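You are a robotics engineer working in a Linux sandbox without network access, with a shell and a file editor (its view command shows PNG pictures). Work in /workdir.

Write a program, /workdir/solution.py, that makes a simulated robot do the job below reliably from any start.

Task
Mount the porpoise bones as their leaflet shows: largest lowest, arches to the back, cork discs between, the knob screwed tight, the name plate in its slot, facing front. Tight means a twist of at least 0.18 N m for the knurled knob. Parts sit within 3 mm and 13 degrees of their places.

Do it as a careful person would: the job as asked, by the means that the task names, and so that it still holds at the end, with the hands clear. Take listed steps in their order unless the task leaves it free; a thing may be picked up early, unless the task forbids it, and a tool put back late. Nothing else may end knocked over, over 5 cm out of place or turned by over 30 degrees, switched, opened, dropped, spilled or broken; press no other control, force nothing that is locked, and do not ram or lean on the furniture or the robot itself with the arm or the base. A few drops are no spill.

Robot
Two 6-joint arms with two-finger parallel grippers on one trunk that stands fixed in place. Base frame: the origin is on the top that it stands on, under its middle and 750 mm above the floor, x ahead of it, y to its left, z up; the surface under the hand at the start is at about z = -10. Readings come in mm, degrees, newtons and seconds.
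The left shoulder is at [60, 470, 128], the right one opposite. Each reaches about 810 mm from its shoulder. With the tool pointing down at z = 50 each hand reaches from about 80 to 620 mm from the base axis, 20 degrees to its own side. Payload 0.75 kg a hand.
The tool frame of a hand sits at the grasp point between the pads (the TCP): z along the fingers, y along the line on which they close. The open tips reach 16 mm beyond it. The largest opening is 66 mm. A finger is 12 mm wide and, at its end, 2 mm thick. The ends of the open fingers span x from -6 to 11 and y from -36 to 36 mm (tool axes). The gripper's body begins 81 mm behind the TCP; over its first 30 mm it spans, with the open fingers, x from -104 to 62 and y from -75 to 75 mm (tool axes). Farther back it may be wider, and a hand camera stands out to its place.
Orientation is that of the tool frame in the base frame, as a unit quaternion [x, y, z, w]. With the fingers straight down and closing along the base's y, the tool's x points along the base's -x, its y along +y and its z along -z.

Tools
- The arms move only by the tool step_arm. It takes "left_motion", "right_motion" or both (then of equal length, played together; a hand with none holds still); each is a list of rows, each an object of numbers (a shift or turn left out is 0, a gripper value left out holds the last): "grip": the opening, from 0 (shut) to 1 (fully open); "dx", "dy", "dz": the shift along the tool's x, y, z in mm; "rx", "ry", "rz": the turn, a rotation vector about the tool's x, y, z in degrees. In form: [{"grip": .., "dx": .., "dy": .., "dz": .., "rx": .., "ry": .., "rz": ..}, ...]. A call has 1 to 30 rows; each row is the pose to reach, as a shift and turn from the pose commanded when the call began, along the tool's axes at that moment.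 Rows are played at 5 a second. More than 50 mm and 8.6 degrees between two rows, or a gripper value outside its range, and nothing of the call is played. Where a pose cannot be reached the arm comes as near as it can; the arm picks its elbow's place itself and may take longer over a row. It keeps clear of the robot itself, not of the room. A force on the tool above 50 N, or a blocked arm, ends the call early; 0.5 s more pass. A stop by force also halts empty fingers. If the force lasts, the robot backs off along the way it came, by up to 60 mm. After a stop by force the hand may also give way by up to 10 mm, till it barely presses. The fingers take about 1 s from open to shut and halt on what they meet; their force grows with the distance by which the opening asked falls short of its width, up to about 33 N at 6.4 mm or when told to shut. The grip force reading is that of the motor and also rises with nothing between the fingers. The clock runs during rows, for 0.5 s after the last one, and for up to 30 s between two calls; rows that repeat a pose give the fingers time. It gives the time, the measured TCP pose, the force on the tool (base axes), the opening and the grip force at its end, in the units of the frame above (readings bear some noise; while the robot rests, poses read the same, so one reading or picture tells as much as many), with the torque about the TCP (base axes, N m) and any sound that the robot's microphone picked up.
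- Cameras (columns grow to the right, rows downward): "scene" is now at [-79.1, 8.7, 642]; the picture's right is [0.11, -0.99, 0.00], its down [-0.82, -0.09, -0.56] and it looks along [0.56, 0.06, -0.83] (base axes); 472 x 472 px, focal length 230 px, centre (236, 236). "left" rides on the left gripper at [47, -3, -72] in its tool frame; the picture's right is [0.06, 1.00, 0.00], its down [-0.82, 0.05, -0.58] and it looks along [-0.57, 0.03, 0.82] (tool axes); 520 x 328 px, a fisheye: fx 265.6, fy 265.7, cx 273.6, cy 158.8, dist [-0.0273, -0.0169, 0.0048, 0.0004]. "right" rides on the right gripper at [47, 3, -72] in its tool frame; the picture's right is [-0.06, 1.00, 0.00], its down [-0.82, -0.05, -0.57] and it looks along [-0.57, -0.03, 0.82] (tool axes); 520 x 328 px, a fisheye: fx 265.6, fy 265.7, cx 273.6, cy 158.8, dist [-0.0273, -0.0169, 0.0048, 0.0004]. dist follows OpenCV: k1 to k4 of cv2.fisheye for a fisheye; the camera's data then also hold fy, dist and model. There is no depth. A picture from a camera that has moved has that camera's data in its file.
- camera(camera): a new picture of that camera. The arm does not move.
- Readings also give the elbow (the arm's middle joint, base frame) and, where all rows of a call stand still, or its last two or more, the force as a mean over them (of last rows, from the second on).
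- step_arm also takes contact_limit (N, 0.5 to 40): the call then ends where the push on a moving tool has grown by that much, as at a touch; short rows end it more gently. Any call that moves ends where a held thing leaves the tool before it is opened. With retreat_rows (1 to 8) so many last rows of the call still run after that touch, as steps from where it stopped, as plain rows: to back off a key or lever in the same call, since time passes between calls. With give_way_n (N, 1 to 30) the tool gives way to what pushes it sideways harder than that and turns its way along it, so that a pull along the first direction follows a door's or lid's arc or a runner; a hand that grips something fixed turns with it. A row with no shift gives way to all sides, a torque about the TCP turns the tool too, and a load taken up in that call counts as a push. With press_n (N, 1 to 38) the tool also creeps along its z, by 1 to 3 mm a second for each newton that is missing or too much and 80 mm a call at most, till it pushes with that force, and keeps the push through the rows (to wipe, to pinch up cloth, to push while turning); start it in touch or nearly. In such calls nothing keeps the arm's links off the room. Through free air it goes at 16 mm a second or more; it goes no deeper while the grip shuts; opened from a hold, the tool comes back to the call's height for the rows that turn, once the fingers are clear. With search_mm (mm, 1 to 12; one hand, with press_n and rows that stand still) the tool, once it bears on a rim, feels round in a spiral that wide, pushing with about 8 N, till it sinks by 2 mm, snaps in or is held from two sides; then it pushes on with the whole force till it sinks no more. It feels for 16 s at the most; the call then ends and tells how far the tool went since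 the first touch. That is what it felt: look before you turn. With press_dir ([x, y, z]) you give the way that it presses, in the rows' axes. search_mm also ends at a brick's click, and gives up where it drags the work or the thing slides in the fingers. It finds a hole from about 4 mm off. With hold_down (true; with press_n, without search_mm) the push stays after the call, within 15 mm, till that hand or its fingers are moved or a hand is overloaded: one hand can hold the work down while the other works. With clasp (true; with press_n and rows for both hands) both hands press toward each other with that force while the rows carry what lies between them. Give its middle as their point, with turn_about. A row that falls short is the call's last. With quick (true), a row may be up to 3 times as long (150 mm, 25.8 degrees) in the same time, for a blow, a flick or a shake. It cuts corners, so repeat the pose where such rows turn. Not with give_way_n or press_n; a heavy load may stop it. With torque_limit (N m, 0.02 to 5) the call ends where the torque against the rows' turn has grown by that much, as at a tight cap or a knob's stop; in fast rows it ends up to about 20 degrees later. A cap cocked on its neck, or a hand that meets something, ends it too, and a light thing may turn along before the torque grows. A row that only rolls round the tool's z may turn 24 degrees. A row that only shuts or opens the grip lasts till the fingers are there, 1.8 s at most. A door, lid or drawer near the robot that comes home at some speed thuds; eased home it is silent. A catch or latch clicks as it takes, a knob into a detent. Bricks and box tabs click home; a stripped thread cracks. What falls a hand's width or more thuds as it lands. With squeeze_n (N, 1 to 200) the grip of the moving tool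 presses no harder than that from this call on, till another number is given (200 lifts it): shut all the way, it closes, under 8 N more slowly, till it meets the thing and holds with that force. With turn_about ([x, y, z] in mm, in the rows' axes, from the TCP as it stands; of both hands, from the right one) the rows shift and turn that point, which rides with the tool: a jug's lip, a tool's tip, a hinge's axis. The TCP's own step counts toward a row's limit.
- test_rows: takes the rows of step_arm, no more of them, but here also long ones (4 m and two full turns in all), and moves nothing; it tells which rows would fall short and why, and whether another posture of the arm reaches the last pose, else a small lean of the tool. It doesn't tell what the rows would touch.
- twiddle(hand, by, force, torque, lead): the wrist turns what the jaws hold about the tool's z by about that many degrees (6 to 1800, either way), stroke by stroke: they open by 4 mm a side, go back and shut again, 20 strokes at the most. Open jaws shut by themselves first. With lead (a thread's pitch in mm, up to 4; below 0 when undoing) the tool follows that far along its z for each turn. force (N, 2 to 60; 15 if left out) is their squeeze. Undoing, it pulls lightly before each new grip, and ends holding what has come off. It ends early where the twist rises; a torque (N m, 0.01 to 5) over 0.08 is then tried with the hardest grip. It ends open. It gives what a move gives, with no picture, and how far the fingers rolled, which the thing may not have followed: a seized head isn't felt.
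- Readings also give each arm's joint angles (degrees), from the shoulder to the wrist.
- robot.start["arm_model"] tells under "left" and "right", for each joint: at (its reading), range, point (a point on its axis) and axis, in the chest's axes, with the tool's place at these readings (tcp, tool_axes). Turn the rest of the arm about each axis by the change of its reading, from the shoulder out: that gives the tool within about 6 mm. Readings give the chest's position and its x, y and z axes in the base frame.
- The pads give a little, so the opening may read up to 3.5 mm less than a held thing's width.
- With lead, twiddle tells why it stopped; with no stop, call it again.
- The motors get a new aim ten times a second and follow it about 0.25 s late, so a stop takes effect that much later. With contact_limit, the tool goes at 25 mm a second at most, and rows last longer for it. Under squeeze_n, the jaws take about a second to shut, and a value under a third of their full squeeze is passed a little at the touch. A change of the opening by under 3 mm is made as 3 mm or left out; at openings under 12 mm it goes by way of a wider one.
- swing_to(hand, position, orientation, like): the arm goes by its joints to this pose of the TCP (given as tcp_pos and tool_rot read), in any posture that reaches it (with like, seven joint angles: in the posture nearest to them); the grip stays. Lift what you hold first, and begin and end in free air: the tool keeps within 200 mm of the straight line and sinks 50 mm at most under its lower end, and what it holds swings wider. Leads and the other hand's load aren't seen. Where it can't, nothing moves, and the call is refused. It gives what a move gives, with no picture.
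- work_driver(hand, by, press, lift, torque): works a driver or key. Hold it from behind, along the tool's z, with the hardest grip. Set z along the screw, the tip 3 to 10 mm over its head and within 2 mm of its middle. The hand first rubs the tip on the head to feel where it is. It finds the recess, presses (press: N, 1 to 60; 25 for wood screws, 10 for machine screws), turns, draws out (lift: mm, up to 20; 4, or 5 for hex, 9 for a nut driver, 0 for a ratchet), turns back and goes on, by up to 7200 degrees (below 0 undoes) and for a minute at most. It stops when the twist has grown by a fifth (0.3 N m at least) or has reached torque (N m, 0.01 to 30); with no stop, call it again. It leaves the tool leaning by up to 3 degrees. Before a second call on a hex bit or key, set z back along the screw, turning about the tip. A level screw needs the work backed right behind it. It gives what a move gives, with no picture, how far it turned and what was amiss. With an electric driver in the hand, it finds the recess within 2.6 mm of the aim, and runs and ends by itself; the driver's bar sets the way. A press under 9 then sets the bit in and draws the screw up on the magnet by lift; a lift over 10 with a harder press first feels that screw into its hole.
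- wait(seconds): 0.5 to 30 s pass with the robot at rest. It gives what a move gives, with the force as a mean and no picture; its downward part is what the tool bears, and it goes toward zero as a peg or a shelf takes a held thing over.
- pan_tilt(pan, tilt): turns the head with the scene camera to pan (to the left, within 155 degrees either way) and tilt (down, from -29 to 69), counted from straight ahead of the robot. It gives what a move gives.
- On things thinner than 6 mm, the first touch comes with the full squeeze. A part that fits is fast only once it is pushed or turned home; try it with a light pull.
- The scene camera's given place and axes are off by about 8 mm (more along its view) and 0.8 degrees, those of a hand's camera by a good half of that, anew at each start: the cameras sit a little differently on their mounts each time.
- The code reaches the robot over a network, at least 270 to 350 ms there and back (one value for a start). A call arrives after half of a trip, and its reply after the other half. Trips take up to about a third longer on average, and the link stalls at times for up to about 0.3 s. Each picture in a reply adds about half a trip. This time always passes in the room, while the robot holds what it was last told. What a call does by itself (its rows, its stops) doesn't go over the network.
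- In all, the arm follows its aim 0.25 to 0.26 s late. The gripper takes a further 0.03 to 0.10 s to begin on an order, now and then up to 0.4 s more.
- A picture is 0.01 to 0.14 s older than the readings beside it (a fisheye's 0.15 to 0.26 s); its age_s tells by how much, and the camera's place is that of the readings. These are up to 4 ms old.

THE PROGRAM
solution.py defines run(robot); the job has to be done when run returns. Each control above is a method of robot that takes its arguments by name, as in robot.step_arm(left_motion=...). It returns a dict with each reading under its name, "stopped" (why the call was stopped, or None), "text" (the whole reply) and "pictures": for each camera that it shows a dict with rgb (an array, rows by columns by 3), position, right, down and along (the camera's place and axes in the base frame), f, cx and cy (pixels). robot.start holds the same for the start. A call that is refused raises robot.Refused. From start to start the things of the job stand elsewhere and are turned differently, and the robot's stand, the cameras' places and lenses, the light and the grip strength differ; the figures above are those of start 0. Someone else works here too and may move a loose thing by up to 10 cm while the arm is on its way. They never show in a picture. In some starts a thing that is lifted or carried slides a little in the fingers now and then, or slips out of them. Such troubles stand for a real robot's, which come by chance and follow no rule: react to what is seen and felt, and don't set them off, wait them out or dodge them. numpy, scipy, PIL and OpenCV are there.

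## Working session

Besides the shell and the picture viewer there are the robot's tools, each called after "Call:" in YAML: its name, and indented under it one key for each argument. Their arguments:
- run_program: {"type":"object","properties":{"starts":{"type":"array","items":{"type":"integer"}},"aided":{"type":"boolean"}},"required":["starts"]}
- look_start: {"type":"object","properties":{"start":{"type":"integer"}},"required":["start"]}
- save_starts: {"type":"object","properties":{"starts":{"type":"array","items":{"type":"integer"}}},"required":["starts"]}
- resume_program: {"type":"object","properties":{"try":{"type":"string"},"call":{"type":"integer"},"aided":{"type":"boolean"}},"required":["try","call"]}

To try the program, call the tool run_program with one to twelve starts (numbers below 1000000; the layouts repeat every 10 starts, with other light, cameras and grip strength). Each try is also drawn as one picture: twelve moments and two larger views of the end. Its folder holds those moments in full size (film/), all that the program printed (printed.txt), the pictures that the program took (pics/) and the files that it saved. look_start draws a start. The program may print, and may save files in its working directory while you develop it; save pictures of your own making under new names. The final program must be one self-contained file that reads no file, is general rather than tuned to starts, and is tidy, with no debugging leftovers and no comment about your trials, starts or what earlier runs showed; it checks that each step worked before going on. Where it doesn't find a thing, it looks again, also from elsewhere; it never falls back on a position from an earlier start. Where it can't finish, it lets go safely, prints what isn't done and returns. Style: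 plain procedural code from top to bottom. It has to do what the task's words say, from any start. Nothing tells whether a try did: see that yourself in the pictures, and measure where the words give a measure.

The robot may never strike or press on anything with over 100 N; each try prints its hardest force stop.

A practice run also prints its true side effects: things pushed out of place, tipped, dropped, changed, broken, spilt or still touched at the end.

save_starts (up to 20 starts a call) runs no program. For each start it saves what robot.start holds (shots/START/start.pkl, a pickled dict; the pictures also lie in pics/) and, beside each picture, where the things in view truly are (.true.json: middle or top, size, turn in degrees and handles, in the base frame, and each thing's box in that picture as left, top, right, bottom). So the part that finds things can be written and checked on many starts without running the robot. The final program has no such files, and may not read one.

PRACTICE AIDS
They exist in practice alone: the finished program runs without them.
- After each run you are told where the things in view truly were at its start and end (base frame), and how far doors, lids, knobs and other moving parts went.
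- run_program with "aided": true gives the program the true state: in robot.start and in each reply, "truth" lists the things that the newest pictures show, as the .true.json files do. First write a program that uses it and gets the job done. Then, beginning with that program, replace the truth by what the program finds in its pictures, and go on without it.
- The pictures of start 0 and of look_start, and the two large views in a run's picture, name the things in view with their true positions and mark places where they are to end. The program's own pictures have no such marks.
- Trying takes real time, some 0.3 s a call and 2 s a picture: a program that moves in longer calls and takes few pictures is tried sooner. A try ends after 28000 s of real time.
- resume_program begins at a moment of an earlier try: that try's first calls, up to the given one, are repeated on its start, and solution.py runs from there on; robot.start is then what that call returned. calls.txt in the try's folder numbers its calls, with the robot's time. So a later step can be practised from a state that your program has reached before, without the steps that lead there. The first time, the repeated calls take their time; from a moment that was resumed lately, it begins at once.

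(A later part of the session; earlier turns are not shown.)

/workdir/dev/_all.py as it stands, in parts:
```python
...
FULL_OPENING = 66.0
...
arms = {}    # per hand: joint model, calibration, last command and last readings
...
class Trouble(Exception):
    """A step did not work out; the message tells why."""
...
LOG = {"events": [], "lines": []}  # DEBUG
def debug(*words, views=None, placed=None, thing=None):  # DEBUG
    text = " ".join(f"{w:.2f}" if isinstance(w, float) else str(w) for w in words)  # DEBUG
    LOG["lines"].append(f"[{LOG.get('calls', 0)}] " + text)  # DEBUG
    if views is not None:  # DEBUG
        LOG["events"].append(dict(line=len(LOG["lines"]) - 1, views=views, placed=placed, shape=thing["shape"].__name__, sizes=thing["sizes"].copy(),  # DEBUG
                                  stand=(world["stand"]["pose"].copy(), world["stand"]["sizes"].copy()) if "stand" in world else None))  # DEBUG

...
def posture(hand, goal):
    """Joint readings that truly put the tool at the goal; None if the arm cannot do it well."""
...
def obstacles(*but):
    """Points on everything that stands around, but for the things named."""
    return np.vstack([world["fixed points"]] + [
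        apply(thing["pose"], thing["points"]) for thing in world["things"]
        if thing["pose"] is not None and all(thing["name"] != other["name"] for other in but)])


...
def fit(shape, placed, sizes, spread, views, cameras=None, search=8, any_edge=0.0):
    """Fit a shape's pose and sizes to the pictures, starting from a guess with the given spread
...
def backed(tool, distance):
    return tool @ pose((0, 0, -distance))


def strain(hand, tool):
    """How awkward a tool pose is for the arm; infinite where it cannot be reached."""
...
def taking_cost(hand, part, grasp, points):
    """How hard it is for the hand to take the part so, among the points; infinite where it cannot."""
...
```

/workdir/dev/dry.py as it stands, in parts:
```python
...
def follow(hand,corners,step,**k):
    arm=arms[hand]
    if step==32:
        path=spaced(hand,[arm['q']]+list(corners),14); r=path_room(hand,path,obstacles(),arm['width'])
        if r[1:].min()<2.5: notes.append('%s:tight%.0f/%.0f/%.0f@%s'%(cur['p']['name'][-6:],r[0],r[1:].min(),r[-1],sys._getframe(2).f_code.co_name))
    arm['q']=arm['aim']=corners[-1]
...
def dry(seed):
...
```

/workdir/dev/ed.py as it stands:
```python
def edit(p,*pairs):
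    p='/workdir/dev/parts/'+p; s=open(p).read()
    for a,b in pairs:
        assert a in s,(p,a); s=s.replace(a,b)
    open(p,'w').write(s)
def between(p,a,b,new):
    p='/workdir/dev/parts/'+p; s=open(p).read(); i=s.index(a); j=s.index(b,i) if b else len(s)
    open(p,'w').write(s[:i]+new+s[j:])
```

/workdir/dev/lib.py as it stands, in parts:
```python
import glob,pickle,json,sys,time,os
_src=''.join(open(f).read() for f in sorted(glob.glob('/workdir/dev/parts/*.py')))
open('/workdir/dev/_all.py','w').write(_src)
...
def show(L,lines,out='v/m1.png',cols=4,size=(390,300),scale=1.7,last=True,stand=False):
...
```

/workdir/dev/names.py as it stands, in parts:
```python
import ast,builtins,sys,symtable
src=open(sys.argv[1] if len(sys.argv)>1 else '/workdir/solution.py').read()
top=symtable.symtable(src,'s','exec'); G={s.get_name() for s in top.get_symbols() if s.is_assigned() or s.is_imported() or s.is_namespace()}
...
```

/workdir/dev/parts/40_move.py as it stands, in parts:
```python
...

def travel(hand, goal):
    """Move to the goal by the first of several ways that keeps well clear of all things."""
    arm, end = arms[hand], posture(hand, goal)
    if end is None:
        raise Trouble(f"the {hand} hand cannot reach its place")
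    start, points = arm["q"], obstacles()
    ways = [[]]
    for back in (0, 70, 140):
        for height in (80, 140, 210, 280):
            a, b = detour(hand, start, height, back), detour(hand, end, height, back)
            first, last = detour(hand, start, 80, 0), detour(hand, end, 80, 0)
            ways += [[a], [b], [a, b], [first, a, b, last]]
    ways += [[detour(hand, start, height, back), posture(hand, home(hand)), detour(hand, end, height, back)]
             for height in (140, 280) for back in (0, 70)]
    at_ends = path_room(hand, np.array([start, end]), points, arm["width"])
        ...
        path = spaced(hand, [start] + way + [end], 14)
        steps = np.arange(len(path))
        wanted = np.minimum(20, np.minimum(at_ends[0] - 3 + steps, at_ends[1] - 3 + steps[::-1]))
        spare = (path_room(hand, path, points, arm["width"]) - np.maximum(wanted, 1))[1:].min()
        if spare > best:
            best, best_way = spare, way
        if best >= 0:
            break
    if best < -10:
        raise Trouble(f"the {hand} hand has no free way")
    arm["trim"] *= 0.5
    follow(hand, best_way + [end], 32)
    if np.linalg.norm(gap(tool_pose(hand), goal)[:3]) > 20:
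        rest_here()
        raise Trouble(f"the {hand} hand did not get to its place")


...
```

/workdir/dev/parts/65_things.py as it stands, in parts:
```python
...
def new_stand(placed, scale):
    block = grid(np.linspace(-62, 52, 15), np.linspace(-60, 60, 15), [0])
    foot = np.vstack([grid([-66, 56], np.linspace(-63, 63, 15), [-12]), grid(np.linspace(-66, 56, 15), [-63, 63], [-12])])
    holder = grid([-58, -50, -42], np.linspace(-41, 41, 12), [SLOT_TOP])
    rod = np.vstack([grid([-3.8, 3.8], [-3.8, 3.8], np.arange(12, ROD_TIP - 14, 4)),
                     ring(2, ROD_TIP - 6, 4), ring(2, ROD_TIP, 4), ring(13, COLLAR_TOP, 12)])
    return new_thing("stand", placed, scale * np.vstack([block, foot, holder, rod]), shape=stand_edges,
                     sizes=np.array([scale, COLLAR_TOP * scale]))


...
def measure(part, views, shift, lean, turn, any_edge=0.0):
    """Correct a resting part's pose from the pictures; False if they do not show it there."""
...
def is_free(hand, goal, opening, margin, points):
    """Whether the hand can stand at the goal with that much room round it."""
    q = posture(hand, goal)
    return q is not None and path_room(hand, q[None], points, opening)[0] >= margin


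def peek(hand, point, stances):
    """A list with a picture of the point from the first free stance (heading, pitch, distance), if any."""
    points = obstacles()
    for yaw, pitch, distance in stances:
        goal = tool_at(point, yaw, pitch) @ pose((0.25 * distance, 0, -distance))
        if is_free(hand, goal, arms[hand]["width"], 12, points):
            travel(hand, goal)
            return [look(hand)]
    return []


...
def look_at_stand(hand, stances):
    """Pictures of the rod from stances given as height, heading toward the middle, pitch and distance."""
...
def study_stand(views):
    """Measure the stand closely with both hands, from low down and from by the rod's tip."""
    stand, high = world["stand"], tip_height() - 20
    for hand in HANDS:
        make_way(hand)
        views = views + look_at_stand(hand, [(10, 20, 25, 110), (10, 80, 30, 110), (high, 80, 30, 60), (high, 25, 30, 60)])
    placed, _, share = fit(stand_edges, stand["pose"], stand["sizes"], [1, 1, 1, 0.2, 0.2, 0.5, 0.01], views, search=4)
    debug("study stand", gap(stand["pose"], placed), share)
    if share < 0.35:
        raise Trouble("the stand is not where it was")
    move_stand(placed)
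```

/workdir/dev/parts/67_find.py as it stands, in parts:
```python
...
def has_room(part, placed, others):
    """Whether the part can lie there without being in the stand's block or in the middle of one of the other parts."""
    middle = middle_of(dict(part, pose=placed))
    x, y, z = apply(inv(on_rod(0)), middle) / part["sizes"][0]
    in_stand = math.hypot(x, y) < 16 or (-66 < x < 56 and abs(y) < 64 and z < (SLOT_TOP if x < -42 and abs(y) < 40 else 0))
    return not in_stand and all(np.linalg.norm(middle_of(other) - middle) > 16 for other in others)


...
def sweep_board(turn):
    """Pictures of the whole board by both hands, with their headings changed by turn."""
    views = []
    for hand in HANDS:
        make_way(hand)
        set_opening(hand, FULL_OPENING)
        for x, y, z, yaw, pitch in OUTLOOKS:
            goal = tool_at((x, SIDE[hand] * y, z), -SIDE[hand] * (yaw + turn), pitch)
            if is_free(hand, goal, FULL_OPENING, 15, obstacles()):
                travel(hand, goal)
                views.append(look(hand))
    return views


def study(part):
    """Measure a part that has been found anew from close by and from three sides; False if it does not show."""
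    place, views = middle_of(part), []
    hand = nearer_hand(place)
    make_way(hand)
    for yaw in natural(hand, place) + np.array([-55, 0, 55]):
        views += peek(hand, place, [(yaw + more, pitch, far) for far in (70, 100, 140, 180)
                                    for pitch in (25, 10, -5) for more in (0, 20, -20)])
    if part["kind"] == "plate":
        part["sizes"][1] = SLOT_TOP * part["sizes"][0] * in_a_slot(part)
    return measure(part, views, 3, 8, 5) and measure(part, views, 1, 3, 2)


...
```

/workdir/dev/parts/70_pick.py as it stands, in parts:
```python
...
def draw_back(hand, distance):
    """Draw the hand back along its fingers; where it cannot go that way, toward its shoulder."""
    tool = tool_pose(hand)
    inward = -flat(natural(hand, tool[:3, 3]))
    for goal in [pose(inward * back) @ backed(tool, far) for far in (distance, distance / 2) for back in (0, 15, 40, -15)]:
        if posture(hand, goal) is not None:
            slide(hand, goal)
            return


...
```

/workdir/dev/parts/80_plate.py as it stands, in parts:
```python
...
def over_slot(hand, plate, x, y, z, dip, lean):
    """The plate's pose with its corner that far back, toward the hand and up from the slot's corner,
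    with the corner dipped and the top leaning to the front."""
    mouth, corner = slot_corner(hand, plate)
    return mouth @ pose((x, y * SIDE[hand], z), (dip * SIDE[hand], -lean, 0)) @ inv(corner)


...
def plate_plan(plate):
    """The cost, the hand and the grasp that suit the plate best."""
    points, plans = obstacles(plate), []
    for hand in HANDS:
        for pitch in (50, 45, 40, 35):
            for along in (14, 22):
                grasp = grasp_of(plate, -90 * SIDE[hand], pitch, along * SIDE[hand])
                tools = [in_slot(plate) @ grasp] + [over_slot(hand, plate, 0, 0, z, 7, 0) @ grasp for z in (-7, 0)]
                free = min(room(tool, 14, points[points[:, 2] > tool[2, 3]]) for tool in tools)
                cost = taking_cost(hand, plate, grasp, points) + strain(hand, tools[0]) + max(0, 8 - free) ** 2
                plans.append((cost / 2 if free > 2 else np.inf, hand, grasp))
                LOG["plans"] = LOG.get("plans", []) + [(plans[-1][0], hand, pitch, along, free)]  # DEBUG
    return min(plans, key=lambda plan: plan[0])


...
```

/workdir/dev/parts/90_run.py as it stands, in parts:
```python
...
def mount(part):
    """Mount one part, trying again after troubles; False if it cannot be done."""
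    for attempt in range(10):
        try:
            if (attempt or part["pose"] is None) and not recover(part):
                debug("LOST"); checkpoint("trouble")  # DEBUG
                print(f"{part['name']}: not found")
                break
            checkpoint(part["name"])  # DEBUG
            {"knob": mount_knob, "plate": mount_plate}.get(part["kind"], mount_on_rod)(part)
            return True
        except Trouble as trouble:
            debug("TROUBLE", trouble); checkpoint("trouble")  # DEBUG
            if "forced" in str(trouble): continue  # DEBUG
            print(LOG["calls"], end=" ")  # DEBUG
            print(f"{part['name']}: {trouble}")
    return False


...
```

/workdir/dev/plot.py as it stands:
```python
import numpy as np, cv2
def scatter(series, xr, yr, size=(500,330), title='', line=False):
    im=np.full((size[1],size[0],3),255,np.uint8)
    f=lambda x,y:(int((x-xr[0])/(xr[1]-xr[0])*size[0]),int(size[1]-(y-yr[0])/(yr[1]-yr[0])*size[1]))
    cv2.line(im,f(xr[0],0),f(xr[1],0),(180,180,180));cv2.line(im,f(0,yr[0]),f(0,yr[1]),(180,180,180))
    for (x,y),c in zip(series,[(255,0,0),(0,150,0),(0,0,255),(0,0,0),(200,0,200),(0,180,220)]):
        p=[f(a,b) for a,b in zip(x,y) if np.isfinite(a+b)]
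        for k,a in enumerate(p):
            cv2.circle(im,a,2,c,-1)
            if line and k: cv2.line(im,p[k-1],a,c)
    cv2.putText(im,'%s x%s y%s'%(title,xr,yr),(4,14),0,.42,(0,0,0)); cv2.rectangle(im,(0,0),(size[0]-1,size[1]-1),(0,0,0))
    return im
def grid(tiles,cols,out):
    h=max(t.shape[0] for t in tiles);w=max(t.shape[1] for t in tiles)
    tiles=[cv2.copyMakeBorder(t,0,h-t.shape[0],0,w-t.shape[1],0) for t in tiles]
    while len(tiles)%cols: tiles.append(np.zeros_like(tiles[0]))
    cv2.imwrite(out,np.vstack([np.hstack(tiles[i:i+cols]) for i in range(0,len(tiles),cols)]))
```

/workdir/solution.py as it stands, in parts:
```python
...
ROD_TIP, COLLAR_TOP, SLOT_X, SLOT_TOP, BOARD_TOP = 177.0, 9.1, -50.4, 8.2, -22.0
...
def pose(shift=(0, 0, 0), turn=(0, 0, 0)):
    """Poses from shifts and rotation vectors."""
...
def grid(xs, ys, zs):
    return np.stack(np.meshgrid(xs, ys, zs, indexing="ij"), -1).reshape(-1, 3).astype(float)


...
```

```bash
cd /workdir && python - <<'E'
import sys; sys.path.insert(0,'dev')
from ed import *
edit('40_move.py',('''def travel(hand, goal):
    """Move to the goal by the first of several ways that keeps well clear of all things."""
    arm, end = arms[hand], posture(hand, goal)
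    if end is None:
        raise Trouble(f"the {hand} hand cannot reach its place")
    start, points = arm["q"], obstacles()
''','''def free_way(hand, goal):
    """The postures along the first of several ways to the goal that keeps well clear of all things, if any."""
    arm, end = arms[hand], posture(hand, goal)
    if end is None:
        return []
    start, points = arm["q"], obstacles()
'''),('''    if best < -10:
        raise Trouble(f"the {hand} hand has no free way")
    arm["trim"] *= 0.5
    follow(hand, best_way + [end], 32)
''','''    return best_way + [end] if best > -10 else []


def travel(hand, goal):
    way = free_way(hand, goal)
    if not way:
        raise Trouble(f"the {hand} hand has no free way")
    arms[hand]["trim"] *= 0.5
    follow(hand, way, 32)
'''))
edit('65_things.py',('''12, points):
            travel''','''12, points) and free_way(hand, goal):
            travel'''))
edit('67_find.py',('''    """Measure a part that has been found anew from close by and from three sides; False if it does not show."""''',
'''    """Measure a part that has been found anew from close by and from three sides.
    False if it does not show, or if it is a bone that lies upside down."""'''),
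('''    return measure(part, views, 3, 8, 5) and measure(part, views, 1, 3, 2)
''','''    return measure(part, views, 3, 8, 5) and measure(part, views, 1, 3, 2) and not upturned_bone(part, views)
'''),('''def study(part):''','''def upturned_bone(part, views):
    """Whether the part is a bone whose wings show at least as well near its upper face as near its lower one."""
    if part["kind"] != "bone":
        return False
    upright, upturned = (fit(shape, part["pose"], part["sizes"], [2, 2, 2, 5, 5, 8], views, search=12)[2]
                         for shape in (bone_edges, upturned_bone_edges))
    debug("upturned", upright, upturned)
    return upturned > upright - 0.03


def study(part):'''),
('''            if is_free(hand, goal, FULL_OPENING, 15, obstacles()):''','''            if is_free(hand, goal, FULL_OPENING, 15, obstacles()) and free_way(hand, goal):'''))
edit('90_run.py',('''f"{part['name']}: not found"''','''f"{part['name']}: not found, or not lying so that it can be mounted"'''))
edit('80_plate.py',('''                cost = taking_cost(hand, plate, grasp, points) + strain(hand, tools[0]) + max(0, 8 - free) ** 2
''','''                entry = over_slot(hand, plate, 2, 6, 9, 7, 12) @ grasp
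                cost = np.mean([strain(hand, tool) for tool in (tools[0], entry, backed(entry, 25))])
                cost += taking_cost(hand, plate, grasp, points) + max(0, 8 - free) ** 2
'''))
E
cat dev/dry.py | head -90; cat dev/t19.py | head -40
```

```text
"""Dry run of the whole flow on made-up layouts, with a perfect kinematic robot."""
from t19 import *
import lib,collections
build(SETS[7]); S0=world['stand']['pose']; LEAF=apply(inv(S0),[t for t in world['things'] if t['name']=='leaflet'][0]['points'])
NOM=[(57,-199,3),(58,199,-5),(-62,199,5),(-62,-199,-4),(-39,-106,7),(-4,106,-5)]
def layout(seed):
    rng=np.random.default_rng(seed); s=rng.uniform(.92,1.12)
    S=pose((rng.uniform(245,405),rng.uniform(-110,70),rng.uniform(20,35)),UP*rng.uniform(-8,8))
    world['things']=[];world['mounted']=[]; world['stand']=new_stand(S,s); world['floor']=S[2,3]+BOARD_TOP*s
    new_thing('leaflet',S@pose((-128+142+(s-1)*170+rng.uniform(-10,10),-12,0)),LEAF)
    at=lambda p,x,y,yaw,z=0:S@pose((x*s,y*s,BOARD_TOP*s+p['height']+z*s),UP*yaw)
    B=[new_bone(None,s,k) for k in range(6)]; D=[new_disc(None,s,k+1) for k in range(5)]; knob,plate=new_knob(None,s),new_plate(None,s)
    for d,y in zip(D,rng.permutation([-121,-73,-24,25,73])): d['pose']=at(d,-132,y,0,RAIL_TOP)
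    plate['pose']=at(plate,-135,179,0); plate['read']=False; note_rests(D,plate)
    for b,n in zip(B+[knob],NOM+[(-131,-199,0)]): b['pose']=at(b,*n)
    for b,n,far in zip(B+[knob],NOM+[(-131,-199,0)],[100]*4+[140]*2+[30]):
        old=b['pose']
        for _ in range(3):
            b['pose']=at(b,n[0]+rng.uniform(-far,far),n[1]+rng.uniform(-far,far),rng.uniform(-180,180)); X=obstacles(b)
            P=apply(b['pose'],b['points']); l=apply(inv(S),P)
            if cKDTree(X[X[:,2]<70][:,:2]).query(P[:,:2])[0].min()>11 and 85<b['pose'][0,3]<490 and np.hypot(*b['pose'][:2,3])<600 and abs(b['pose'][1,3])<400 and not((l[:,0]>130)&(abs(l[:,1])<215)).any(): break
        else: b['pose']=old
    for h in HANDS: arms[h].update(offset=rng.normal(0,[.7,.3,.3,1.3,1.3,2]),held=None,width=66,shut=False,twist=.25); arms[h]['q']=arms[h]['aim']=posture(h,home(h))
    return B[:1]+[p for pair in zip(D,B[1:]) for p in pair]+[knob,plate]
notes=[]; cur={}
def follow(hand,corners,step,**k):
    arm=arms[hand]
    if step==32:
        path=spaced(hand,[arm['q']]+list(corners),14); r=path_room(hand,path,obstacles(),arm['width'])
        if r[1:].min()<2.5: notes.append('%s:tight%.0f/%.0f/%.0f@%s'%(cur['p']['name'][-6:],r[0],r[1:].min(),r[-1],sys._getframe(2).f_code.co_name))
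    arm['q']=arm['aim']=corners[-1]
def set_opening(hand,width,squeeze=8):
    w=(slotted_block() if sys._getframe(1).f_code.co_name=='hold_stand' else sys._getframe(1).f_locals.get('part',cur['p']))['width']-1
    arms[hand].update(width=min(66,width) or w,shut=width==0); return arms[hand]['width']
real_peek=peek
def peek(*a):
    v=real_peek(*a)
    if not v: notes.append('%s:nopeek@%s'%(cur['p']['name'][-6:],sys._getframe(1).f_code.co_name))
    return v
def noted(f,tag):
    def g(*a):
        r=f(*a); notes.append('%s:%s%s'%(a[0]['name'][-6:],tag,'' if r in(True,None) else '-no')); return r
    return g
lib.follow,lib.set_opening,lib.peek=follow,set_opening,peek
lib.look=lambda hand:{'hand':hand}; lib.bear=lib.rest_here=lib.measure_held=lib.search=lib.checkpoint=lambda *a,**k:None
lib.measure=lambda p,v,*a:bool(v); lib.measure_stand=lambda v,*a:bool(v); lib.search=lambda *a:True; lib.lettering=lambda *a:1; lib.truly=lambda *a:''
lib.fit=lambda shape,placed,sizes,*a,**k:(placed,sizes,.9)
lib.restage=noted(restage,'restage'); lib.drag_clear=noted(drag_clear,'DRAG')
LOG['replies']=[(0,0,collections.defaultdict(int))]
def dry(seed):
    order=layout(seed); notes.clear(); S=world['stand']['pose']; LOG['events'].clear(); LOG['lines'].clear(); cur['p']=world['stand']|{'width':0}
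    study_stand([])
    if hasattr(lib,'make_room'): lib.make_room(order)
    for k,p in enumerate(order):
        cur['p']=p; P=inv(S)@p['pose']
        try: {"knob": mount_knob, "plate": mount_plate}.get(p["kind"], mount_on_rod)(p)
        except Trouble as t:
            import traceback
            notes.append('FAIL %s(%d,%d,%d): %s@%s'%(p['name'],*P[:2,3],heading(P[:3,0]),str(t)[:34],[f.name for f in traceback.extract_tb(t.__traceback__)][2:4]))
            for h in HANDS: arms[h].update(held=None,width=66); arms[h]['q']=posture(h,home(h))
            if k<12: world['stand']['sizes'][1]+=p['height']; p['pose']=on_rod(world['stand']['sizes'][1]); world['mounted'].append(p)
    return '%d (%d,%d,%d) %.2f '%(seed,*S[:2,3],heading(S[:3,0]),p['sizes'][0])+' '.join(notes)
if __name__=='__main__':
    for seed in range(int(sys.argv[1]),int(sys.argv[2])): print(dry(seed),flush=True)
from lib import *
def build(run):
    V=load_survey(run); maps={'views':V}; LOG['lines'].clear(); f='dev/world_%s.pkl'%run
    if os.path.exists(f): placed,s,Lp,F=pickle.load(open(f,'rb'))
    else: (placed,s),F=find_stand(maps,(0.92,0.98,1.04,1.10,1.16),(10,20,30),0),None
    world["stand"], world["floor"] = new_stand(placed, s), placed[2, 3] + BOARD_TOP * s
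    if F is None: Lp=leaflet_points(surface_points(V,matched_rays(V)))
    new_thing('leaflet',pose(),Lp)
    bones=[new_bone(None,s,k) for k in range(6)]; discs=[new_disc(None,s,k+1) for k in range(5)]; knob,plate=new_knob(None,s),new_plate(None,s)
    for p in bones+[knob]+discs+[plate]:
        if F is None: find_part(p,maps)
        else: p['pose']=F[p['name']]
    if F is None: print(' '.join(l.split(' [')[0].split()[-1]+'/'+l.split()[-1][:-3] for l in LOG['lines'][1:]),LOG['lines'][-1][20:])
    pickle.dump((placed,s,Lp,{t['name']:t['pose'] for t in world['things']}),open(f,'wb'))
    note_rests(discs,plate)
    return bones[:1]+[p for pair in zip(discs,bones[1:]) for p in pair]+[knob,plate]
if __name__=='__main__':
  for run in [SETS[int(a)] for a in sys.argv[1:]]:
    order=build(run); out=[]; t0=time.time()
    import lib; lib.take=lambda *a:None
    lib.set_down=lambda h,P:p.update(pose=P)
    for p,f in zip(order,[threading_plan]*11+[knob_plan,plate_plan]):
        LOG['plans']=[]; c,h,g,*t=f(p); w=''
        if c>15 and restage(p,f,c): w='R%.0f%s>'%(c,p['pose'][:2,3].round()); LOG['plans']=[]; c,h,g,*t=f(p)
        out.append('%s%s%.0f'%(w,(h or '-')[0],c)+(str(t) if len(t)>1 else '')+''.join(' %d %d %.1f'%x[2:] for x in sorted(LOG['plans'])[:1]))
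        if p['kind']=='knob': out.append(str(turning_plan(p)[:3]))
        world['stand']['sizes'][1]+=p['height']; p['pose']=on_rod(world['stand']['sizes'][1]); world['mounted'].append(p)
    print(run,' '.join(out),[(h,np.array(min(x[:1]+x[2:] for x in LOG['holds']+[(99,h)] if x[1]==h)).round().tolist()) for h in HANDS],LOG.pop('holds')[:0],round(time.time()-t0))
```

```bash
cd /workdir && cat dev/parts/75_knob.py; (for s in 782 655 779; do python dev/dry.py $s $((s+1)); done) & (python dev/dry.py 1000 1012); wait
```

```text
# ---------------------------------------------------------------- the knob

def swept_by_knob_hand():
    """Points under the room that the hand takes while it turns the knob."""
    rings = [ring(radius, z, 40) for radius, z in ((26, 0), (35, 15), (45, 30), (60, 55), (90, 55), (115, 70))]
    return apply(on_rod(tip_height()), np.vstack(rings))


def slotted_block():
    """The block on the stand that has the slot for the name plate, as a part to grip."""
    scale = world["stand"]["sizes"][0]
    return {"pose": on_rod(SLOT_TOP * scale) @ pose((SLOT_X * scale, 0, 0)), "width": 15.6 * scale,
            "points": scale * grid([-7.8, 7.8], [-40.5, 40.5], [0, -SLOT_TOP]),
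            "height": SLOT_TOP * scale, "depth": SLOT_TOP * scale - 1}


def holding_plan(hand):
    """The cost and the pose in which the hand best holds the stand, by the slotted block."""
    block, side, plans = slotted_block(), SIDE[hand], []
    points = obstacles(world["stand"])
    later_points = np.vstack([points, swept_by_knob_hand()])
    for pitch in range(30, 52, 3):
        for along in (28, 36):
            grasp = grasp_of(block, -90 * side, pitch, along * side * world["stand"]["sizes"][0])
            free = room(block["pose"] @ grasp, block["width"] + 16, later_points)
            cost = taking_cost(hand, block, grasp, points) + max(0, 11 - free) ** 2 / 3 if free > 1.5 else np.inf
            plans.append((cost, block["pose"] @ grasp))
            LOG["holds"] = LOG.get("holds", []) + [(min(99, plans[-1][0]), hand, pitch, along, room(plans[-1][1], 32, points))]  # DEBUG
    return min(plans, key=lambda plan: plan[0])


def hold_stand(hand, tool):
    """Grip the stand by its slotted block, so that it does not turn with the knob."""
    block = slotted_block()
    make_way(hand)
    set_opening(hand, block["width"] + 14)
    travel(hand, backed(raised(tool, 2), 45))
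    settle(hand, backed(raised(tool, 2), 20), 1.5)
    slide(hand, tool, 6)
    settle(hand, tool, 1.0)
    set_opening(hand, 0, 200)
    debug("hold", gap(tool, tool_pose(hand)), arms[hand]["width"], LOG["replies"][-1][2][hand + "_wrist_force"])
    if not in_fingers(hand, block):
        raise Trouble("the fingers missed the stand")
    bear(hand, 0 * UP)


def free_stand(hand):
    set_opening(hand, arms[hand]["width"] + 15)
    draw_back(hand, 50)


def knob_sweep(hand, knob, pitch):
    """How far the hand can swing round the knob on the rod, either way from its easiest heading."""
    placed = on_rod(tip_height() + knob["height"] - 10)
    easy = natural(hand, placed[:3, 3]) - heading(placed[:3, 0])
    points, sweep = obstacles(knob, world["stand"], *world["mounted"]), -10
    while sweep < 90 and all(is_free(hand, placed @ grasp_of(knob, easy + sign * (sweep + 10), pitch), 40, 10, points)
                             for sign in (1, -1)):
        sweep += 10
    return sweep


def knob_stances(knob):
    """The cost, the hand, the pitch and the sweep of each way to turn the knob on the rod."""
    stances = []
    for hand in HANDS:
        easy = natural(hand, on_rod(0)[:3, 3]) - heading(on_rod(0)[:3, 0])
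        for pitch in range(0, 31, 5):
            high = strain(hand, on_rod(tip_height() + knob["height"] + 20) @ grasp_of(knob, easy, pitch))
            sweep = knob_sweep(hand, knob, pitch) if high < np.inf else 0
            if sweep >= 30:
                stances.append((high / 2 + (pitch / 10) ** 2 + (90 - sweep) / 6, hand, pitch, sweep))
    return stances


def knob_plan(knob):
    """The cost, the hand, the grasp and the sweep that are best for setting the knob on."""
    points, plans = obstacles(knob), [(np.inf, None, None, 0)]
    for cost, hand, pitch, sweep in knob_stances(knob):
        for grasp in (grasp_of(knob, yaw, pitch) for yaw in range(0, 360, 20)):
            plans.append((cost / 3 + taking_cost(hand, knob, grasp, points), hand, grasp, sweep))
    return min(plans, key=lambda plan: plan[0])


def turning_plan(knob):
    """The hand, the pitch and the sweep that are best for turning the knob, and the pose of the other hand."""
    holds = {other_hand(hand): holding_plan(hand) for hand in HANDS}
    cost, hand, pitch, sweep = min([(cost + holds[hand][0] / 2, hand, pitch, sweep)
                                    for cost, hand, pitch, sweep in knob_stances(knob)], default=[np.inf] * 4)
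    debug("turning plan", cost, hand, pitch, sweep)
    if cost == np.inf:
        raise Trouble("the hands have no room to hold the stand and turn the knob")
    return hand, pitch, sweep, holds[hand][1]


def knob_tool(hand, knob, pitch, turn):
    """The tool's pose round the knob on the rod, turned that far from its easiest heading."""
    place = knob["pose"][:3, 3]
    return pose(place) @ grasp_of(knob, natural(hand, place) + turn, pitch)


def set_knob_on(hand, knob, sweep):
    """Lower the held knob over the stud, start it on the thread and let it go."""
    over = tip_height() + knob["height"]
    turn = natural(hand, on_rod(0)[:3, 3]) - yaw_of(on_rod(0) @ inv(knob["in hand"]))
    travel(hand, on_rod(over + 16, turn) @ inv(knob["in hand"]))
    for nudge in ((0, 0, 0), (0, 0, 0), (1.3, 0, 0), (-1.3, 0, 0), (0, 1.3, 0), (0, -1.3, 0)):
        sight_rod(hand)
        grasp = pose(nudge) @ inv(knob["in hand"])
        settle(hand, on_rod(over + 2, turn) @ grasp, 0.5)
        for depth in (4, 8, 12):
            short = slide(hand, on_rod(over - depth, turn) @ grasp, 4)
            debug("  down", depth, short)
            if short[2] < -4:
                break
        measure_held(hand, look(hand))
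        top = (inv(on_rod(0)) @ tool_pose(hand) @ knob["in hand"])[2, 3]
        if top < over - 6:
            break
        slide(hand, raised(tool_pose(hand), over + 12 - top), 6)
    else:
        raise Trouble("the knob does not go over the stud")
    grasp = inv(on_rod(top, turn)) @ tool_pose(hand)
    glide(hand, [on_rod(top, turn - more) @ grasp for more in range(5, sweep - 9, 5)], 25, push=-2 * UP)
    debug("started", top - over, gap(on_rod(top, turn - sweep + 10) @ grasp, tool_pose(hand)))
    let_go(hand)
    knob["pose"] = on_rod(top)


def swing(hand, knob, pitch, turn, step, **options):
    """Swing the hand round the knob's axis to that turn from its easiest heading."""
    now = wrap(yaw_of(tool_pose(hand)) - natural(hand, knob["pose"][:3, 3]))
    turns = np.linspace(now, turn, 2 + int(abs(turn - now) * 5.3 / step))[1:]
    glide(hand, [knob_tool(hand, knob, pitch, more) for more in turns], step, **options)


def grip_knob(hand, knob, pitch, turn, squeeze):
    """Swing the open fingers back round the knob, see where it is and grip it."""
    swing(hand, knob, pitch, turn, 38)
    views = [look(hand)]
    if not measure(knob, views, 0.8, 0, 0, 0.4) and not measure(knob, views, 2.5, 0, 0, 0.4):
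        raise Trouble("the knob is not on the rod")
    settle(hand, knob_tool(hand, knob, pitch, turn), 1.0)
    if abs(set_opening(hand, 0, squeeze) - knob["width"] + 1.5) > 4:
        raise Trouble("the fingers missed the knob")


def turn_knob(hand, knob, pitch, sweep):
    """Give the knob one stroke with a light grip; True if it resists."""
    grip_knob(hand, knob, pitch, sweep - 5, 17)
    try:
        swing(hand, knob, pitch, 5 - sweep, 38, torque_limit=0.1)
        resists = arms[hand]["twist"] > 0.11
    except Trouble:
        resists = True
    debug(" stroke", gap(knob_tool(hand, knob, pitch, 5 - sweep), tool_pose(hand)), arms[hand]["twist"], truly("knob", "stand", "leaflet"))
    set_opening(hand, knob["width"] + 10)
    return resists


def tighten(hand, knob, pitch):
    """Turn the knob on in small steps with a firm grip, as long as it resists; returns the greatest twist."""
    grip_knob(hand, knob, pitch, 28, 200)
    twists, peak = [], 0
    for turn in range(26, -30, -2):
        swing(hand, knob, pitch, turn, 10)
        twists.append(arms[hand]["twist"])
        peak = max(peak, sum(twists[-5:]) / 5)
        turn % 4 and look(hand); debug(" tight", turn, gap(knob_tool(hand, knob, pitch, turn), tool_pose(hand)), twists[-1], truly("knob", "stand"))  # DEBUG
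        if peak > FINAL_TWIST or (turn < 4 and peak < 0.1):
            break
    set_opening(hand, knob["width"] + 10)
    return peak


def screw_down(hand, knob, pitch, sweep):
    """Turn the knob till the twist reaches its aim or, where the fingers slip before that, has been enough thrice."""
    set_opening(hand, knob["width"] + 16)
    travel(hand, raised(knob_tool(hand, knob, pitch, 0), 25))
    slide(hand, knob_tool(hand, knob, pitch, 0))
    times_enough = 0
    for _ in range(2000 // (sweep - 5)):
        twist = tighten(hand, knob, pitch) if turn_knob(hand, knob, pitch, sweep) else 0
        times_enough += twist > LEAST_TWIST
        if twist > FINAL_TWIST or times_enough == 3:
            return
    raise Trouble("the knob does not get tight")


def mount_knob(knob):
    """Set the knob on the rod's stud, unless it is there already, and screw it tight while the stand is held."""
    if not near_rod(knob):
        hand, grasp, sweep = planned(knob, knob_plan)
        take(hand, knob, grasp)
        set_knob_on(hand, knob, sweep)
    checkpoint("knob on")  # DEBUG
    hand, pitch, sweep, hold = turning_plan(knob)
    hold_stand(other_hand(hand), hold)
    screw_down(hand, knob, pitch, sweep)
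    checkpoint("knob tight"); globals().get("more_twist", lambda *a: 0)(hand, knob, pitch)  # DEBUG
    draw_back(hand, 30)
    free_stand(other_hand(hand))
    world["mounted"].append(knob)

1000 (341,-25,0) 1.02 
782 (278,55,-4) 0.93 FAIL name plate(-125,166,0): the right hand cannot reach its pl@['slot_plate', 'slide']
1001 (247,-76,-6) 1.04 
655 (248,-38,5) 1.01  plate:restage  plate:nopeek@mount_plate
1002 (302,24,-2) 1.00 
779 (245,-12,6) 1.00  plate:restage  plate:nopeek@mount_plate
1003 (286,-20,4) 0.96 
1004 (265,-85,1) 0.92 
1005 (393,-58,5) 0.94 
1006 (341,-56,4) 0.99 
1007 (375,5,1) 0.93 
1008 (375,-70,7) 0.95 
1009 (297,-101,5) 0.93 
1010 (330,55,5) 0.94 bone 1:restage
1011 (335,-71,-6) 0.98 
```

```bash
cd /workdir && cat > dev/t41.py <<'E'
from dry import *
import lib
rg=lib.glide
def glide(hand,tools,step,**k):
    c=[posture(hand,t) for t in tools]
    if any(q is None for q in c): print(hand,arms[hand]['q'],c,arms[hand]['range'].T)
    return rg(hand,tools,step,**k)
lib.glide=glide
print(dry(782)); print([l for l in LOG['lines'] if 'plan name' in l]); print(np.array([(p[0],p[1]=='left')+p[2:] for p in LOG['plans'][:16]]).round(1).tolist())
E
python dev/t41.py; grep -n "def posture" -A22 dev/parts/20_kin.py
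```

```text
right [ 70.29  11.14 112.26   8.01  13.67 -27.34] [array([ 70.35,  13.62, 110.93,   8.81,  12.52, -28.13]), None] [[-175. -104.    2. -175. -105. -175.]
 [ 175.   70.  178.  175.  126.  175.]]
782 (278,55,-4) 0.93 FAIL name plate(-125,166,0): the right hand cannot reach its pl@['slot_plate', 'slide']
['[0] plan name plate 8.67 right []']
[[inf, 1.0, 50.0, 14.0, 4.0], [inf, 1.0, 50.0, 22.0, 6.1], [15.4, 1.0, 45.0, 14.0, 3.3], [10.7, 1.0, 45.0, 22.0, 4.4], [15.5, 1.0, 40.0, 14.0, 3.0], [11.5, 1.0, 40.0, 22.0, 3.8], [inf, 1.0, 35.0, 14.0, 0.1], [14.2, 1.0, 35.0, 22.0, 3.0], [14.5, 0.0, 50.0, 14.0, 4.0], [8.7, 0.0, 50.0, 22.0, 6.1], [13.8, 0.0, 45.0, 14.0, 3.3], [9.5, 0.0, 45.0, 22.0, 4.4], [13.6, 0.0, 40.0, 14.0, 3.0], [9.7, 0.0, 40.0, 22.0, 3.8], [inf, 0.0, 35.0, 14.0, 0.1], [13.2, 0.0, 35.0, 22.0, 3.0]]
45:def posture(hand, goal):
46-    """Joint readings that truly put the tool at the goal; None if the arm cannot do it well."""
47-    arm = arms[hand]
48-    wrist = apply(goal, [0, 0, -199.8]) - arm["point"][1]
49-    upper, lower, crank = 305.8, 300.0, 11.3
50-    cos_bend = (wrist @ wrist - upper ** 2 - lower ** 2) / (2 * upper * lower)
51-    if abs(cos_bend) > 0.985:
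52-        return None
53-    bend = math.acos(cos_bend)
54-    lean = (math.atan2(math.hypot(wrist[0], wrist[1]), wrist[2])
55-            - math.atan2(lower * math.sin(bend), upper + lower * cos_bend))
56-    q = np.array([-SIDE[hand] * heading(wrist), math.degrees(lean) - crank,
57-                  math.degrees(bend) + crank, 0, 0, 0])
58-    straight = read_pose(hand, q)
59-    axes = joint_lines(hand, q)[1] @ straight[:3, :3]
60-    r = (inv(straight) @ goal)[:3, :3]
61-    sign = np.sign(axes[4, 1])
62-    q[3] = heading(sign * r[:2, 2]) * np.sign(axes[3, 2])
63-    q[4] = math.degrees(math.acos(np.clip(r[2, 2], -1, 1)))
64-    q[5] = heading(sign * r[2, :2] * [-1, 1]) * np.sign(axes[5, 2])
65-    if q[4] < 11 + max(0, arm["offset"][4]) or abs(q[3]) > 100:
66-        return None
67-    q = solve(hand, goal, q) - arm["offset"]
```

```bash
cd /workdir && python - <<'E'
import sys; sys.path.insert(0,'dev')
from ed import *
edit('80_plate.py',('''                entry = over_slot(hand, plate, 2, 6, 9, 7, 12) @ grasp
                cost = np.mean([strain(hand, tool) for tool in (tools[0], entry, backed(entry, 25))])
                cost += taking_cost(hand, plate, grasp, points) + max(0, 8 - free) ** 2
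                plans.append((cost / 2 if free > 2 else np.inf, hand, grasp))
''','''                cost = taking_cost(hand, plate, grasp, points) + strain(hand, tools[0]) + max(0, 8 - free) ** 2
                can_lean = posture(hand, over_slot(hand, plate, 2, 6, -3, 7, 12) @ grasp) is not None
                plans.append((cost / 2 if free > 2 and can_lean else np.inf, hand, grasp))
'''))
E
python dev/dry.py 782 783
cat > dev/final.py <<'E'
"""Build the final program: the parts without any debugging."""
import glob,re,ast
src=''.join(open(f).read() for f in sorted(glob.glob('/workdir/dev/parts/*.py')) if '05_debug' not in f)
lines=[l for l in src.split('\n') if not l.rstrip().endswith('# DEBUG') and not l.strip().startswith('debug(')]
s='\n'.join(lines)
s=re.sub(r'\n+(# -{20,})',r'\n\n\n\1',s)
s=re.sub(r'\n{4,}','\n\n\n',s).rstrip('\n')+'\n'
ast.parse(s)
for w in ('debug','DEBUG','LOG','checkpoint','truly','truth','pickle','open('): assert w not in s,w
open('/workdir/solution.py','w').write(s)
print(len(s.split('\n')),'lines; long:',[(i+1,len(l)) for i,l in enumerate(s.split('\n')) if len(l)>120])
E
python dev/final.py; cat dev/names.py | head -40
```

```text
782 (278,55,-4) 0.93 
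import ast,builtins,sys,symtable
src=open(sys.argv[1] if len(sys.argv)>1 else '/workdir/solution.py').read()
top=symtable.symtable(src,'s','exec'); G={s.get_name() for s in top.get_symbols() if s.is_assigned() or s.is_imported() or s.is_namespace()}
used={s.get_name() for s in top.get_symbols() if s.is_referenced()}
def walk(t):
    for c in t.get_children():
        inner={s.get_name() for d in c.get_children() for s in d.get_symbols()}
        for s in c.get_symbols():
            n=s.get_name()
            if s.is_global():
                used.add(n)
                if n not in G and not hasattr(builtins,n): print('undefined',n,'in',c.get_name())
            elif s.is_local() and not s.is_referenced() and n not in inner and n[0] not in '_.': print('unused local',n,'in',c.get_name())
        walk(c)
walk(top); print('unused',sorted(G-used))Traceback (most recent call last):
  File "/workdir/dev/final.py", line 9, in <module>
    for w in ('debug','DEBUG','LOG','checkpoint','truly','truth','pickle','open('): assert w not in s,w
                                                                                           ^^^^^^^^^^
AssertionError: truly
```

```bash
cd /workdir && sed -i "s/'truly'/'truly('/" dev/final.py && python dev/final.py && python dev/names.py; cat dev/parts/10_geom.py dev/parts/20_kin.py dev/parts/30_clear.py
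```

```text
2093 lines; long: [(742, 121), (840, 122), (1039, 123), (1172, 123), (1450, 123)]
unused local blocks in block_corners
unused local but in obstacles
unused local counts in oblong
unused local contrast in oblong
unused local seen in oblong
unused local inset in oblong
unused local yaw in look_at_stand
unused local turn in look_at_stand
unused local pitch in look_at_stand
unused local distance in look_at_stand
unused local maps in find_stand
unused local tops in find_stand
unused local hidden in find_stand
unused local yaw in study
unused local yaw in take
unused local sides in take
unused local far in take
unused local inward in draw_back
unused local points in restage
unused local grasp in wiggle
unused local placed in wiggle
unused local turn in wiggle
unused local yaw in shows_on_rod
unused local turn in stroke_down
unused local pitch in stroke_down
unused local pitch in swing
unused local flip in read_plate
unused local yaw in mount_plate
unused local turn in mount_plate
unused ['run']

# ---------------------------------------------------------------- geometry

def unit(v):
    return v / np.linalg.norm(v, axis=-1, keepdims=True)


def wrap(angle, period=360.0):
    return (angle + period / 2) % period - period / 2


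def flat(angle):
    """Level unit vectors with the given headings."""
    a = np.radians(angle)
    return np.stack([np.cos(a), np.sin(a), 0 * a], -1)


def heading(v):
    return math.degrees(math.atan2(v[1], v[0]))


def pose(shift=(0, 0, 0), turn=(0, 0, 0)):
    """Poses from shifts and rotation vectors."""
    shift, turn = np.broadcast_arrays(np.asarray(shift, float), np.radians(turn))
    angle = np.linalg.norm(turn, axis=-1)[..., None, None] / np.pi
    k = np.zeros(turn.shape[:-1] + (3, 3))
    k[..., [2, 0, 1], [1, 2, 0]] = turn
    k[..., [1, 2, 0], [2, 0, 1]] = -turn
    out = np.zeros(turn.shape[:-1] + (4, 4))
    out[..., :3, :3] = np.eye(3) + np.sinc(angle) * k + 0.5 * np.sinc(angle / 2) ** 2 * k @ k
    out[..., :3, 3] = shift
    out[..., 3, 3] = 1
    return out


def frame(origin, axes):
    """Pose from an origin and three rounded axis vectors."""
    u, _, vt = np.linalg.svd(np.array(axes, float).T)
    out = pose(origin)
    out[:3, :3] = u @ vt
    return out


def inv(t):
    return np.linalg.inv(t)


def apply(t, points):
    return np.asarray(points, float) @ t[:3, :3].T + t[:3, 3]


def turn_of(t):
    return Rotation.from_matrix(t[..., :3, :3]).as_rotvec(degrees=True)


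def gap(a, b):
    """Shift and turn, in base axes, that lead from the poses a to the poses b."""
    turn = turn_of(b[..., :3, :3] @ np.swapaxes(a[..., :3, :3], -1, -2))
    return np.concatenate([b[..., :3, 3] - a[..., :3, 3], turn], -1)


def tool_at(point, yaw, pitch):
    """Tool pose that points along the heading yaw, pitch degrees above straight down."""
    return pose(point, (0, 0, yaw)) @ pose(turn=(0, 180 - pitch, 0))


def raised(t, height):
    return pose(UP * height) @ t


# ---------------------------------------------------------------- arm model

def links(hand, q):
    """Motions of the six links from the model's posture to the joint readings q."""
    arm = arms[hand]
    steps = pose(turn=arm["axis"] * (np.asarray(q) - arm["at"])[..., None])
    steps[..., :3, 3] = arm["point"] - (steps[..., :3, :3] @ arm["point"][..., None])[..., 0]
    for j in range(1, 6):
        steps[..., j, :, :] = steps[..., j - 1, :, :] @ steps[..., j, :, :]
    return steps


def read_pose(hand, q):
    """The tool pose that the robot reports at the joint readings q."""
    return links(hand, q)[..., 5, :, :] @ arms[hand]["tcp"]


def tool_pose(hand, q=None):
    """The calibrated tool pose at the joint readings q, by default the present ones."""
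    arm = arms[hand]
    return read_pose(hand, (arm["q"] if q is None else q) + arm["offset"])


def joint_lines(hand, q):
    """A point on each joint's axis, and the axis."""
    arm, t = arms[hand], links(hand, q)
    axis = (t[..., :3, :3] @ arm["axis"][..., None])[..., 0]
    return (t[..., :3, :3] @ arm["point"][..., None])[..., 0] + t[..., :3, 3], axis


def solve(hand, goal, q):
    """Joint readings near q at which the robot reports the goal pose."""
    q = np.array(q, float)
    for _ in range(12):
        t = read_pose(hand, q + np.vstack([np.zeros(6), np.eye(6) * 0.01]))
        error = gap(t[0], goal)
        if np.abs(error).max() < 0.003:
            break
        jac = gap(t[0], t[1:]) / 0.01
        q += np.linalg.solve(jac @ jac.T + 1e-5 * np.eye(6), jac @ error)
    return q


def posture(hand, goal):
    """Joint readings that truly put the tool at the goal; None if the arm cannot do it well."""
    arm = arms[hand]
    wrist = apply(goal, [0, 0, -199.8]) - arm["point"][1]
    upper, lower, crank = 305.8, 300.0, 11.3
    cos_bend = (wrist @ wrist - upper ** 2 - lower ** 2) / (2 * upper * lower)
    if abs(cos_bend) > 0.985:
        return None
    bend = math.acos(cos_bend)
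    lean = (math.atan2(math.hypot(wrist[0], wrist[1]), wrist[2])
            - math.atan2(lower * math.sin(bend), upper + lower * cos_bend))
    q = np.array([-SIDE[hand] * heading(wrist), math.degrees(lean) - crank,
                  math.degrees(bend) + crank, 0, 0, 0])
    straight = read_pose(hand, q)
    axes = joint_lines(hand, q)[1] @ straight[:3, :3]
    r = (inv(straight) @ goal)[:3, :3]
    sign = np.sign(axes[4, 1])
    q[3] = heading(sign * r[:2, 2]) * np.sign(axes[3, 2])
    q[4] = math.degrees(math.acos(np.clip(r[2, 2], -1, 1)))
    q[5] = heading(sign * r[2, :2] * [-1, 1]) * np.sign(axes[5, 2])
    if q[4] < 11 + max(0, arm["offset"][4]) or abs(q[3]) > 100:
        return None
    q = solve(hand, goal, q) - arm["offset"]
    inside = (q > arm["range"][:, 0] + 3).all() and (q < arm["range"][:, 1] - 3).all()
    return q if inside else None


def lag(hand, q):
    """How far each joint rests off its command by weight, and the half width of its friction."""
    points, axes = joint_lines(hand, q)
    palm = (read_pose(hand, q) @ [-10, 0, -110, 1])[..., :3]
    load = 0
    for mass, place, last in ((0.6, points[..., 2, :], 1), (0.6, points[..., 4, :], 2), (0.7, palm, 5)):
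        moment = np.cross(UP, place[..., None, :] - points) * axes
        load = load + mass * moment.sum(-1) * (np.arange(6) <= last) / 1000
    droop = load * [0, -1.4, -1.6, -6, -5, 0]
    return droop, np.abs(load) * 0.9 + [0.26, 0.11, 0.13, 0.13, 0.12, 0.2]


def wind_up(hand, q, force):
    """How far each joint's command has to lead for the fingertips to push with the force."""
    points, axes = joint_lines(hand, q + arms[hand]["offset"])
    tip = (tool_pose(hand, q) @ [0, 0, 16, 1])[..., None, :3]
    return np.degrees(np.cross(axes, tip - points) @ np.asarray(force, float) / 1000 / STIFFNESS)


# ---------------------------------------------------------------- keeping clear of things

# The hand as tapered blocks in the tool frame. Each end: z, x from, x to, |y| from, |y| to.
# The first two blocks are a finger and move outward as the hand opens.
HAND_BLOCKS = np.array([
    [[-45, -23, 33, 0, 24], [16, -3, 9, 0, 2.5]],
    [[-81, -25, 33, -6, 36], [-45, -23, 33, 0, 30]],
    [[-150, -27, 27, -1, 76], [-81, -27, 27, -1, 76]],
    [[-96, 20, 63, -1, 20], [-60, 30, 63, -1, 20]],
    [[-114, -106, -63, -1, 22], [-96, -104, -100, -1, 22]],
    [[-145, -112, -20, -1, 22], [-114, -106, -63, -1, 22]],
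    [[-230, -35, 35, -1, 40], [-125, -35, 35, -1, 40]]], float)


def hand_blocks(opening):
    blocks = HAND_BLOCKS.copy()
    blocks[:2, :, 3:] += opening / 2
    return blocks


def block_corners(blocks):
    return np.array([[end[x], side * end[y], end[0]] for side in (1, -1)
                     for end in blocks.reshape(-1, 5) for x in (1, 2) for y in (3, 4)])


def ring(radius, z, count=24):
    return flat(np.arange(count) * 360 / count) * radius + UP * z


def grid(xs, ys, zs):
    return np.stack(np.meshgrid(xs, ys, zs, indexing="ij"), -1).reshape(-1, 3).astype(float)


def robot_points():
    """The camera mast and the feet of the two arms."""
    mast = [ring(56 if z <= 70 else 42 if z <= 140 else 28, z, 20) for z in range(-10, 400, 20)]
    feet = [ring(65, z, 20) + arms[hand]["point"][0] * [1, 1, 0] for hand in HANDS for z in range(20, 160, 20)]
    plates = grid(np.arange(0, 161, 10), [-400, -370, 370, 400], [10])
    return np.vstack(mast + feet + [plates])


def obstacles(*but):
    """Points on everything that stands around, but for the things named."""
    return np.vstack([world["fixed points"]] + [
        apply(thing["pose"], thing["points"]) for thing in world["things"]
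        if thing["pose"] is not None and all(thing["name"] != other["name"] for other in but)])


def room(tool, opening, points):
    """The distance between the hand and the nearest of the points, 60 mm at the most."""
    p = apply(inv(tool), points)
    p[:, 1] = np.abs(p[:, 1])
    p = p[(p[:, 2] < 76) & (p[:, 2] > -290) & (p[:, 1] < 136) & (np.abs(p[:, 0] + 25) < 150)]
    if not len(p):
        return 60.0
    rear, front = hand_blocks(opening).transpose(1, 0, 2)[:, :, None, :]
    share = np.clip((p[:, 2] - rear[..., 0]) / (front[..., 0] - rear[..., 0]), 0, 1)
    cut = rear + share[..., None] * (front - rear)
    square = (cut[..., 0] - p[:, 2]) ** 2
    for k in (0, 1):
        square += (np.clip(p[:, k], cut[..., 2 * k + 1], cut[..., 2 * k + 2]) - p[:, k]) ** 2
    return min(60.0, math.sqrt(square.min()))


def path_room(hand, path, points, opening):
    """For each posture of a path, the room left round the hand, the forearm and what is held."""
    arm, out = arms[hand], []
    corners = block_corners(hand_blocks(opening))
    held = arm["held"]
    tree = cKDTree(points) if held else None
    for tool, joints in zip(tool_pose(hand, path), joint_lines(hand, path + arm["offset"])[0]):
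        forearm = joints[4] - joints[2]
        along = np.clip((points - joints[2]) @ forearm / (forearm @ forearm), 0.3, 1)
        free = min(room(tool, opening, points), apply(tool, corners)[:, 2].min() - world["floor"],
                   np.linalg.norm(points - joints[2] - along[:, None] * forearm, axis=1).min() - 40)
        if held:
            carried = apply(tool @ held["in hand"], held["points"])
            free = min(free, tree.query(carried)[0].min(), carried[:, 2].min() - world["floor"])
        out.append(free)
    return np.array(out)
```

```bash
cd /workdir && python - <<'E'
import sys; sys.path.insert(0,'dev')
from ed import *
edit('65_things.py',('''    foot = np.vstack([grid([-66, 56], np.linspace(-63, 63, 15), [-12]), grid(np.linspace(-66, 56, 15), [-63, 63], [-12])])
''','''    foot = np.vstack([grid([-66, 56], np.linspace(-63, 63, 15), [-12]),
                      grid(np.linspace(-66, 56, 15), [-63, 63], [-12])])
'''),('''        views = views + look_at_stand(hand, [(10, 20, 25, 110), (10, 80, 30, 110), (high, 80, 30, 60), (high, 25, 30, 60)])
''','''        views = views + look_at_stand(hand, [(10, 20, 25, 110), (10, 80, 30, 110),
                                             (high, 80, 30, 60), (high, 25, 30, 60)])
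'''))
edit('67_find.py',('''    in_stand = math.hypot(x, y) < 16 or (-66 < x < 56 and abs(y) < 64 and z < (SLOT_TOP if x < -42 and abs(y) < 40 else 0))
''','''    top = SLOT_TOP if x < -42 and abs(y) < 40 else 0
    in_stand = math.hypot(x, y) < 16 or (-66 < x < 56 and abs(y) < 64 and z < top)
'''))
edit('70_pick.py',('''    for goal in [pose(inward * back) @ backed(tool, far) for far in (distance, distance / 2) for back in (0, 15, 40, -15)]:
''','''    for far, back in [(far, back) for far in (distance, distance / 2) for back in (0, 15, 40, -15)]:
        goal = pose(inward * back) @ backed(tool, far)
'''))
E
python dev/final.py; sed -n 735,746p solution.py
```

```text
2097 lines; long: [(742, 121)]
                      tube(np.linspace(-2 - body, -height, 3)[:, None] * UP, neck, WARM, abs(steep) < 0.25)])


def holder_edges(middle, foot, scale, eye, contrast, worth=1.0):
    """The outline of a slotted block that holds the name plate."""
    x, y = 7.8 * scale, 40.5 * scale
    facing = np.array([eye[0] < middle - x, eye[1] < -y, eye[0] > middle + x, eye[1] > y])
    return np.vstack([oblong(middle - x, middle + x, -y, y, foot + SLOT_TOP * scale, (12, 3), contrast, worth * ~facing),
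                      oblong(middle - x, middle + x, -y, y, foot, (12, 3), contrast, worth * facing)])


def plate_edges(sizes, eye):
```

```bash
cd /workdir && python - <<'E'
import sys; sys.path.insert(0,'dev')
from ed import *
edit('57_shapes.py',('''    x, y = 7.8 * scale, 40.5 * scale
''','''    x, y, top = 7.8 * scale, 40.5 * scale, foot + SLOT_TOP * scale
'''),('''-y, y, foot + SLOT_TOP * scale, (12, 3)''','''-y, y, top, (12, 3)'''))
E
python dev/final.py && python dev/names.py | grep -v "unused local"; cp solution.py dev/final_a.py
```

```text
2097 lines; long: []
unused ['run']
```

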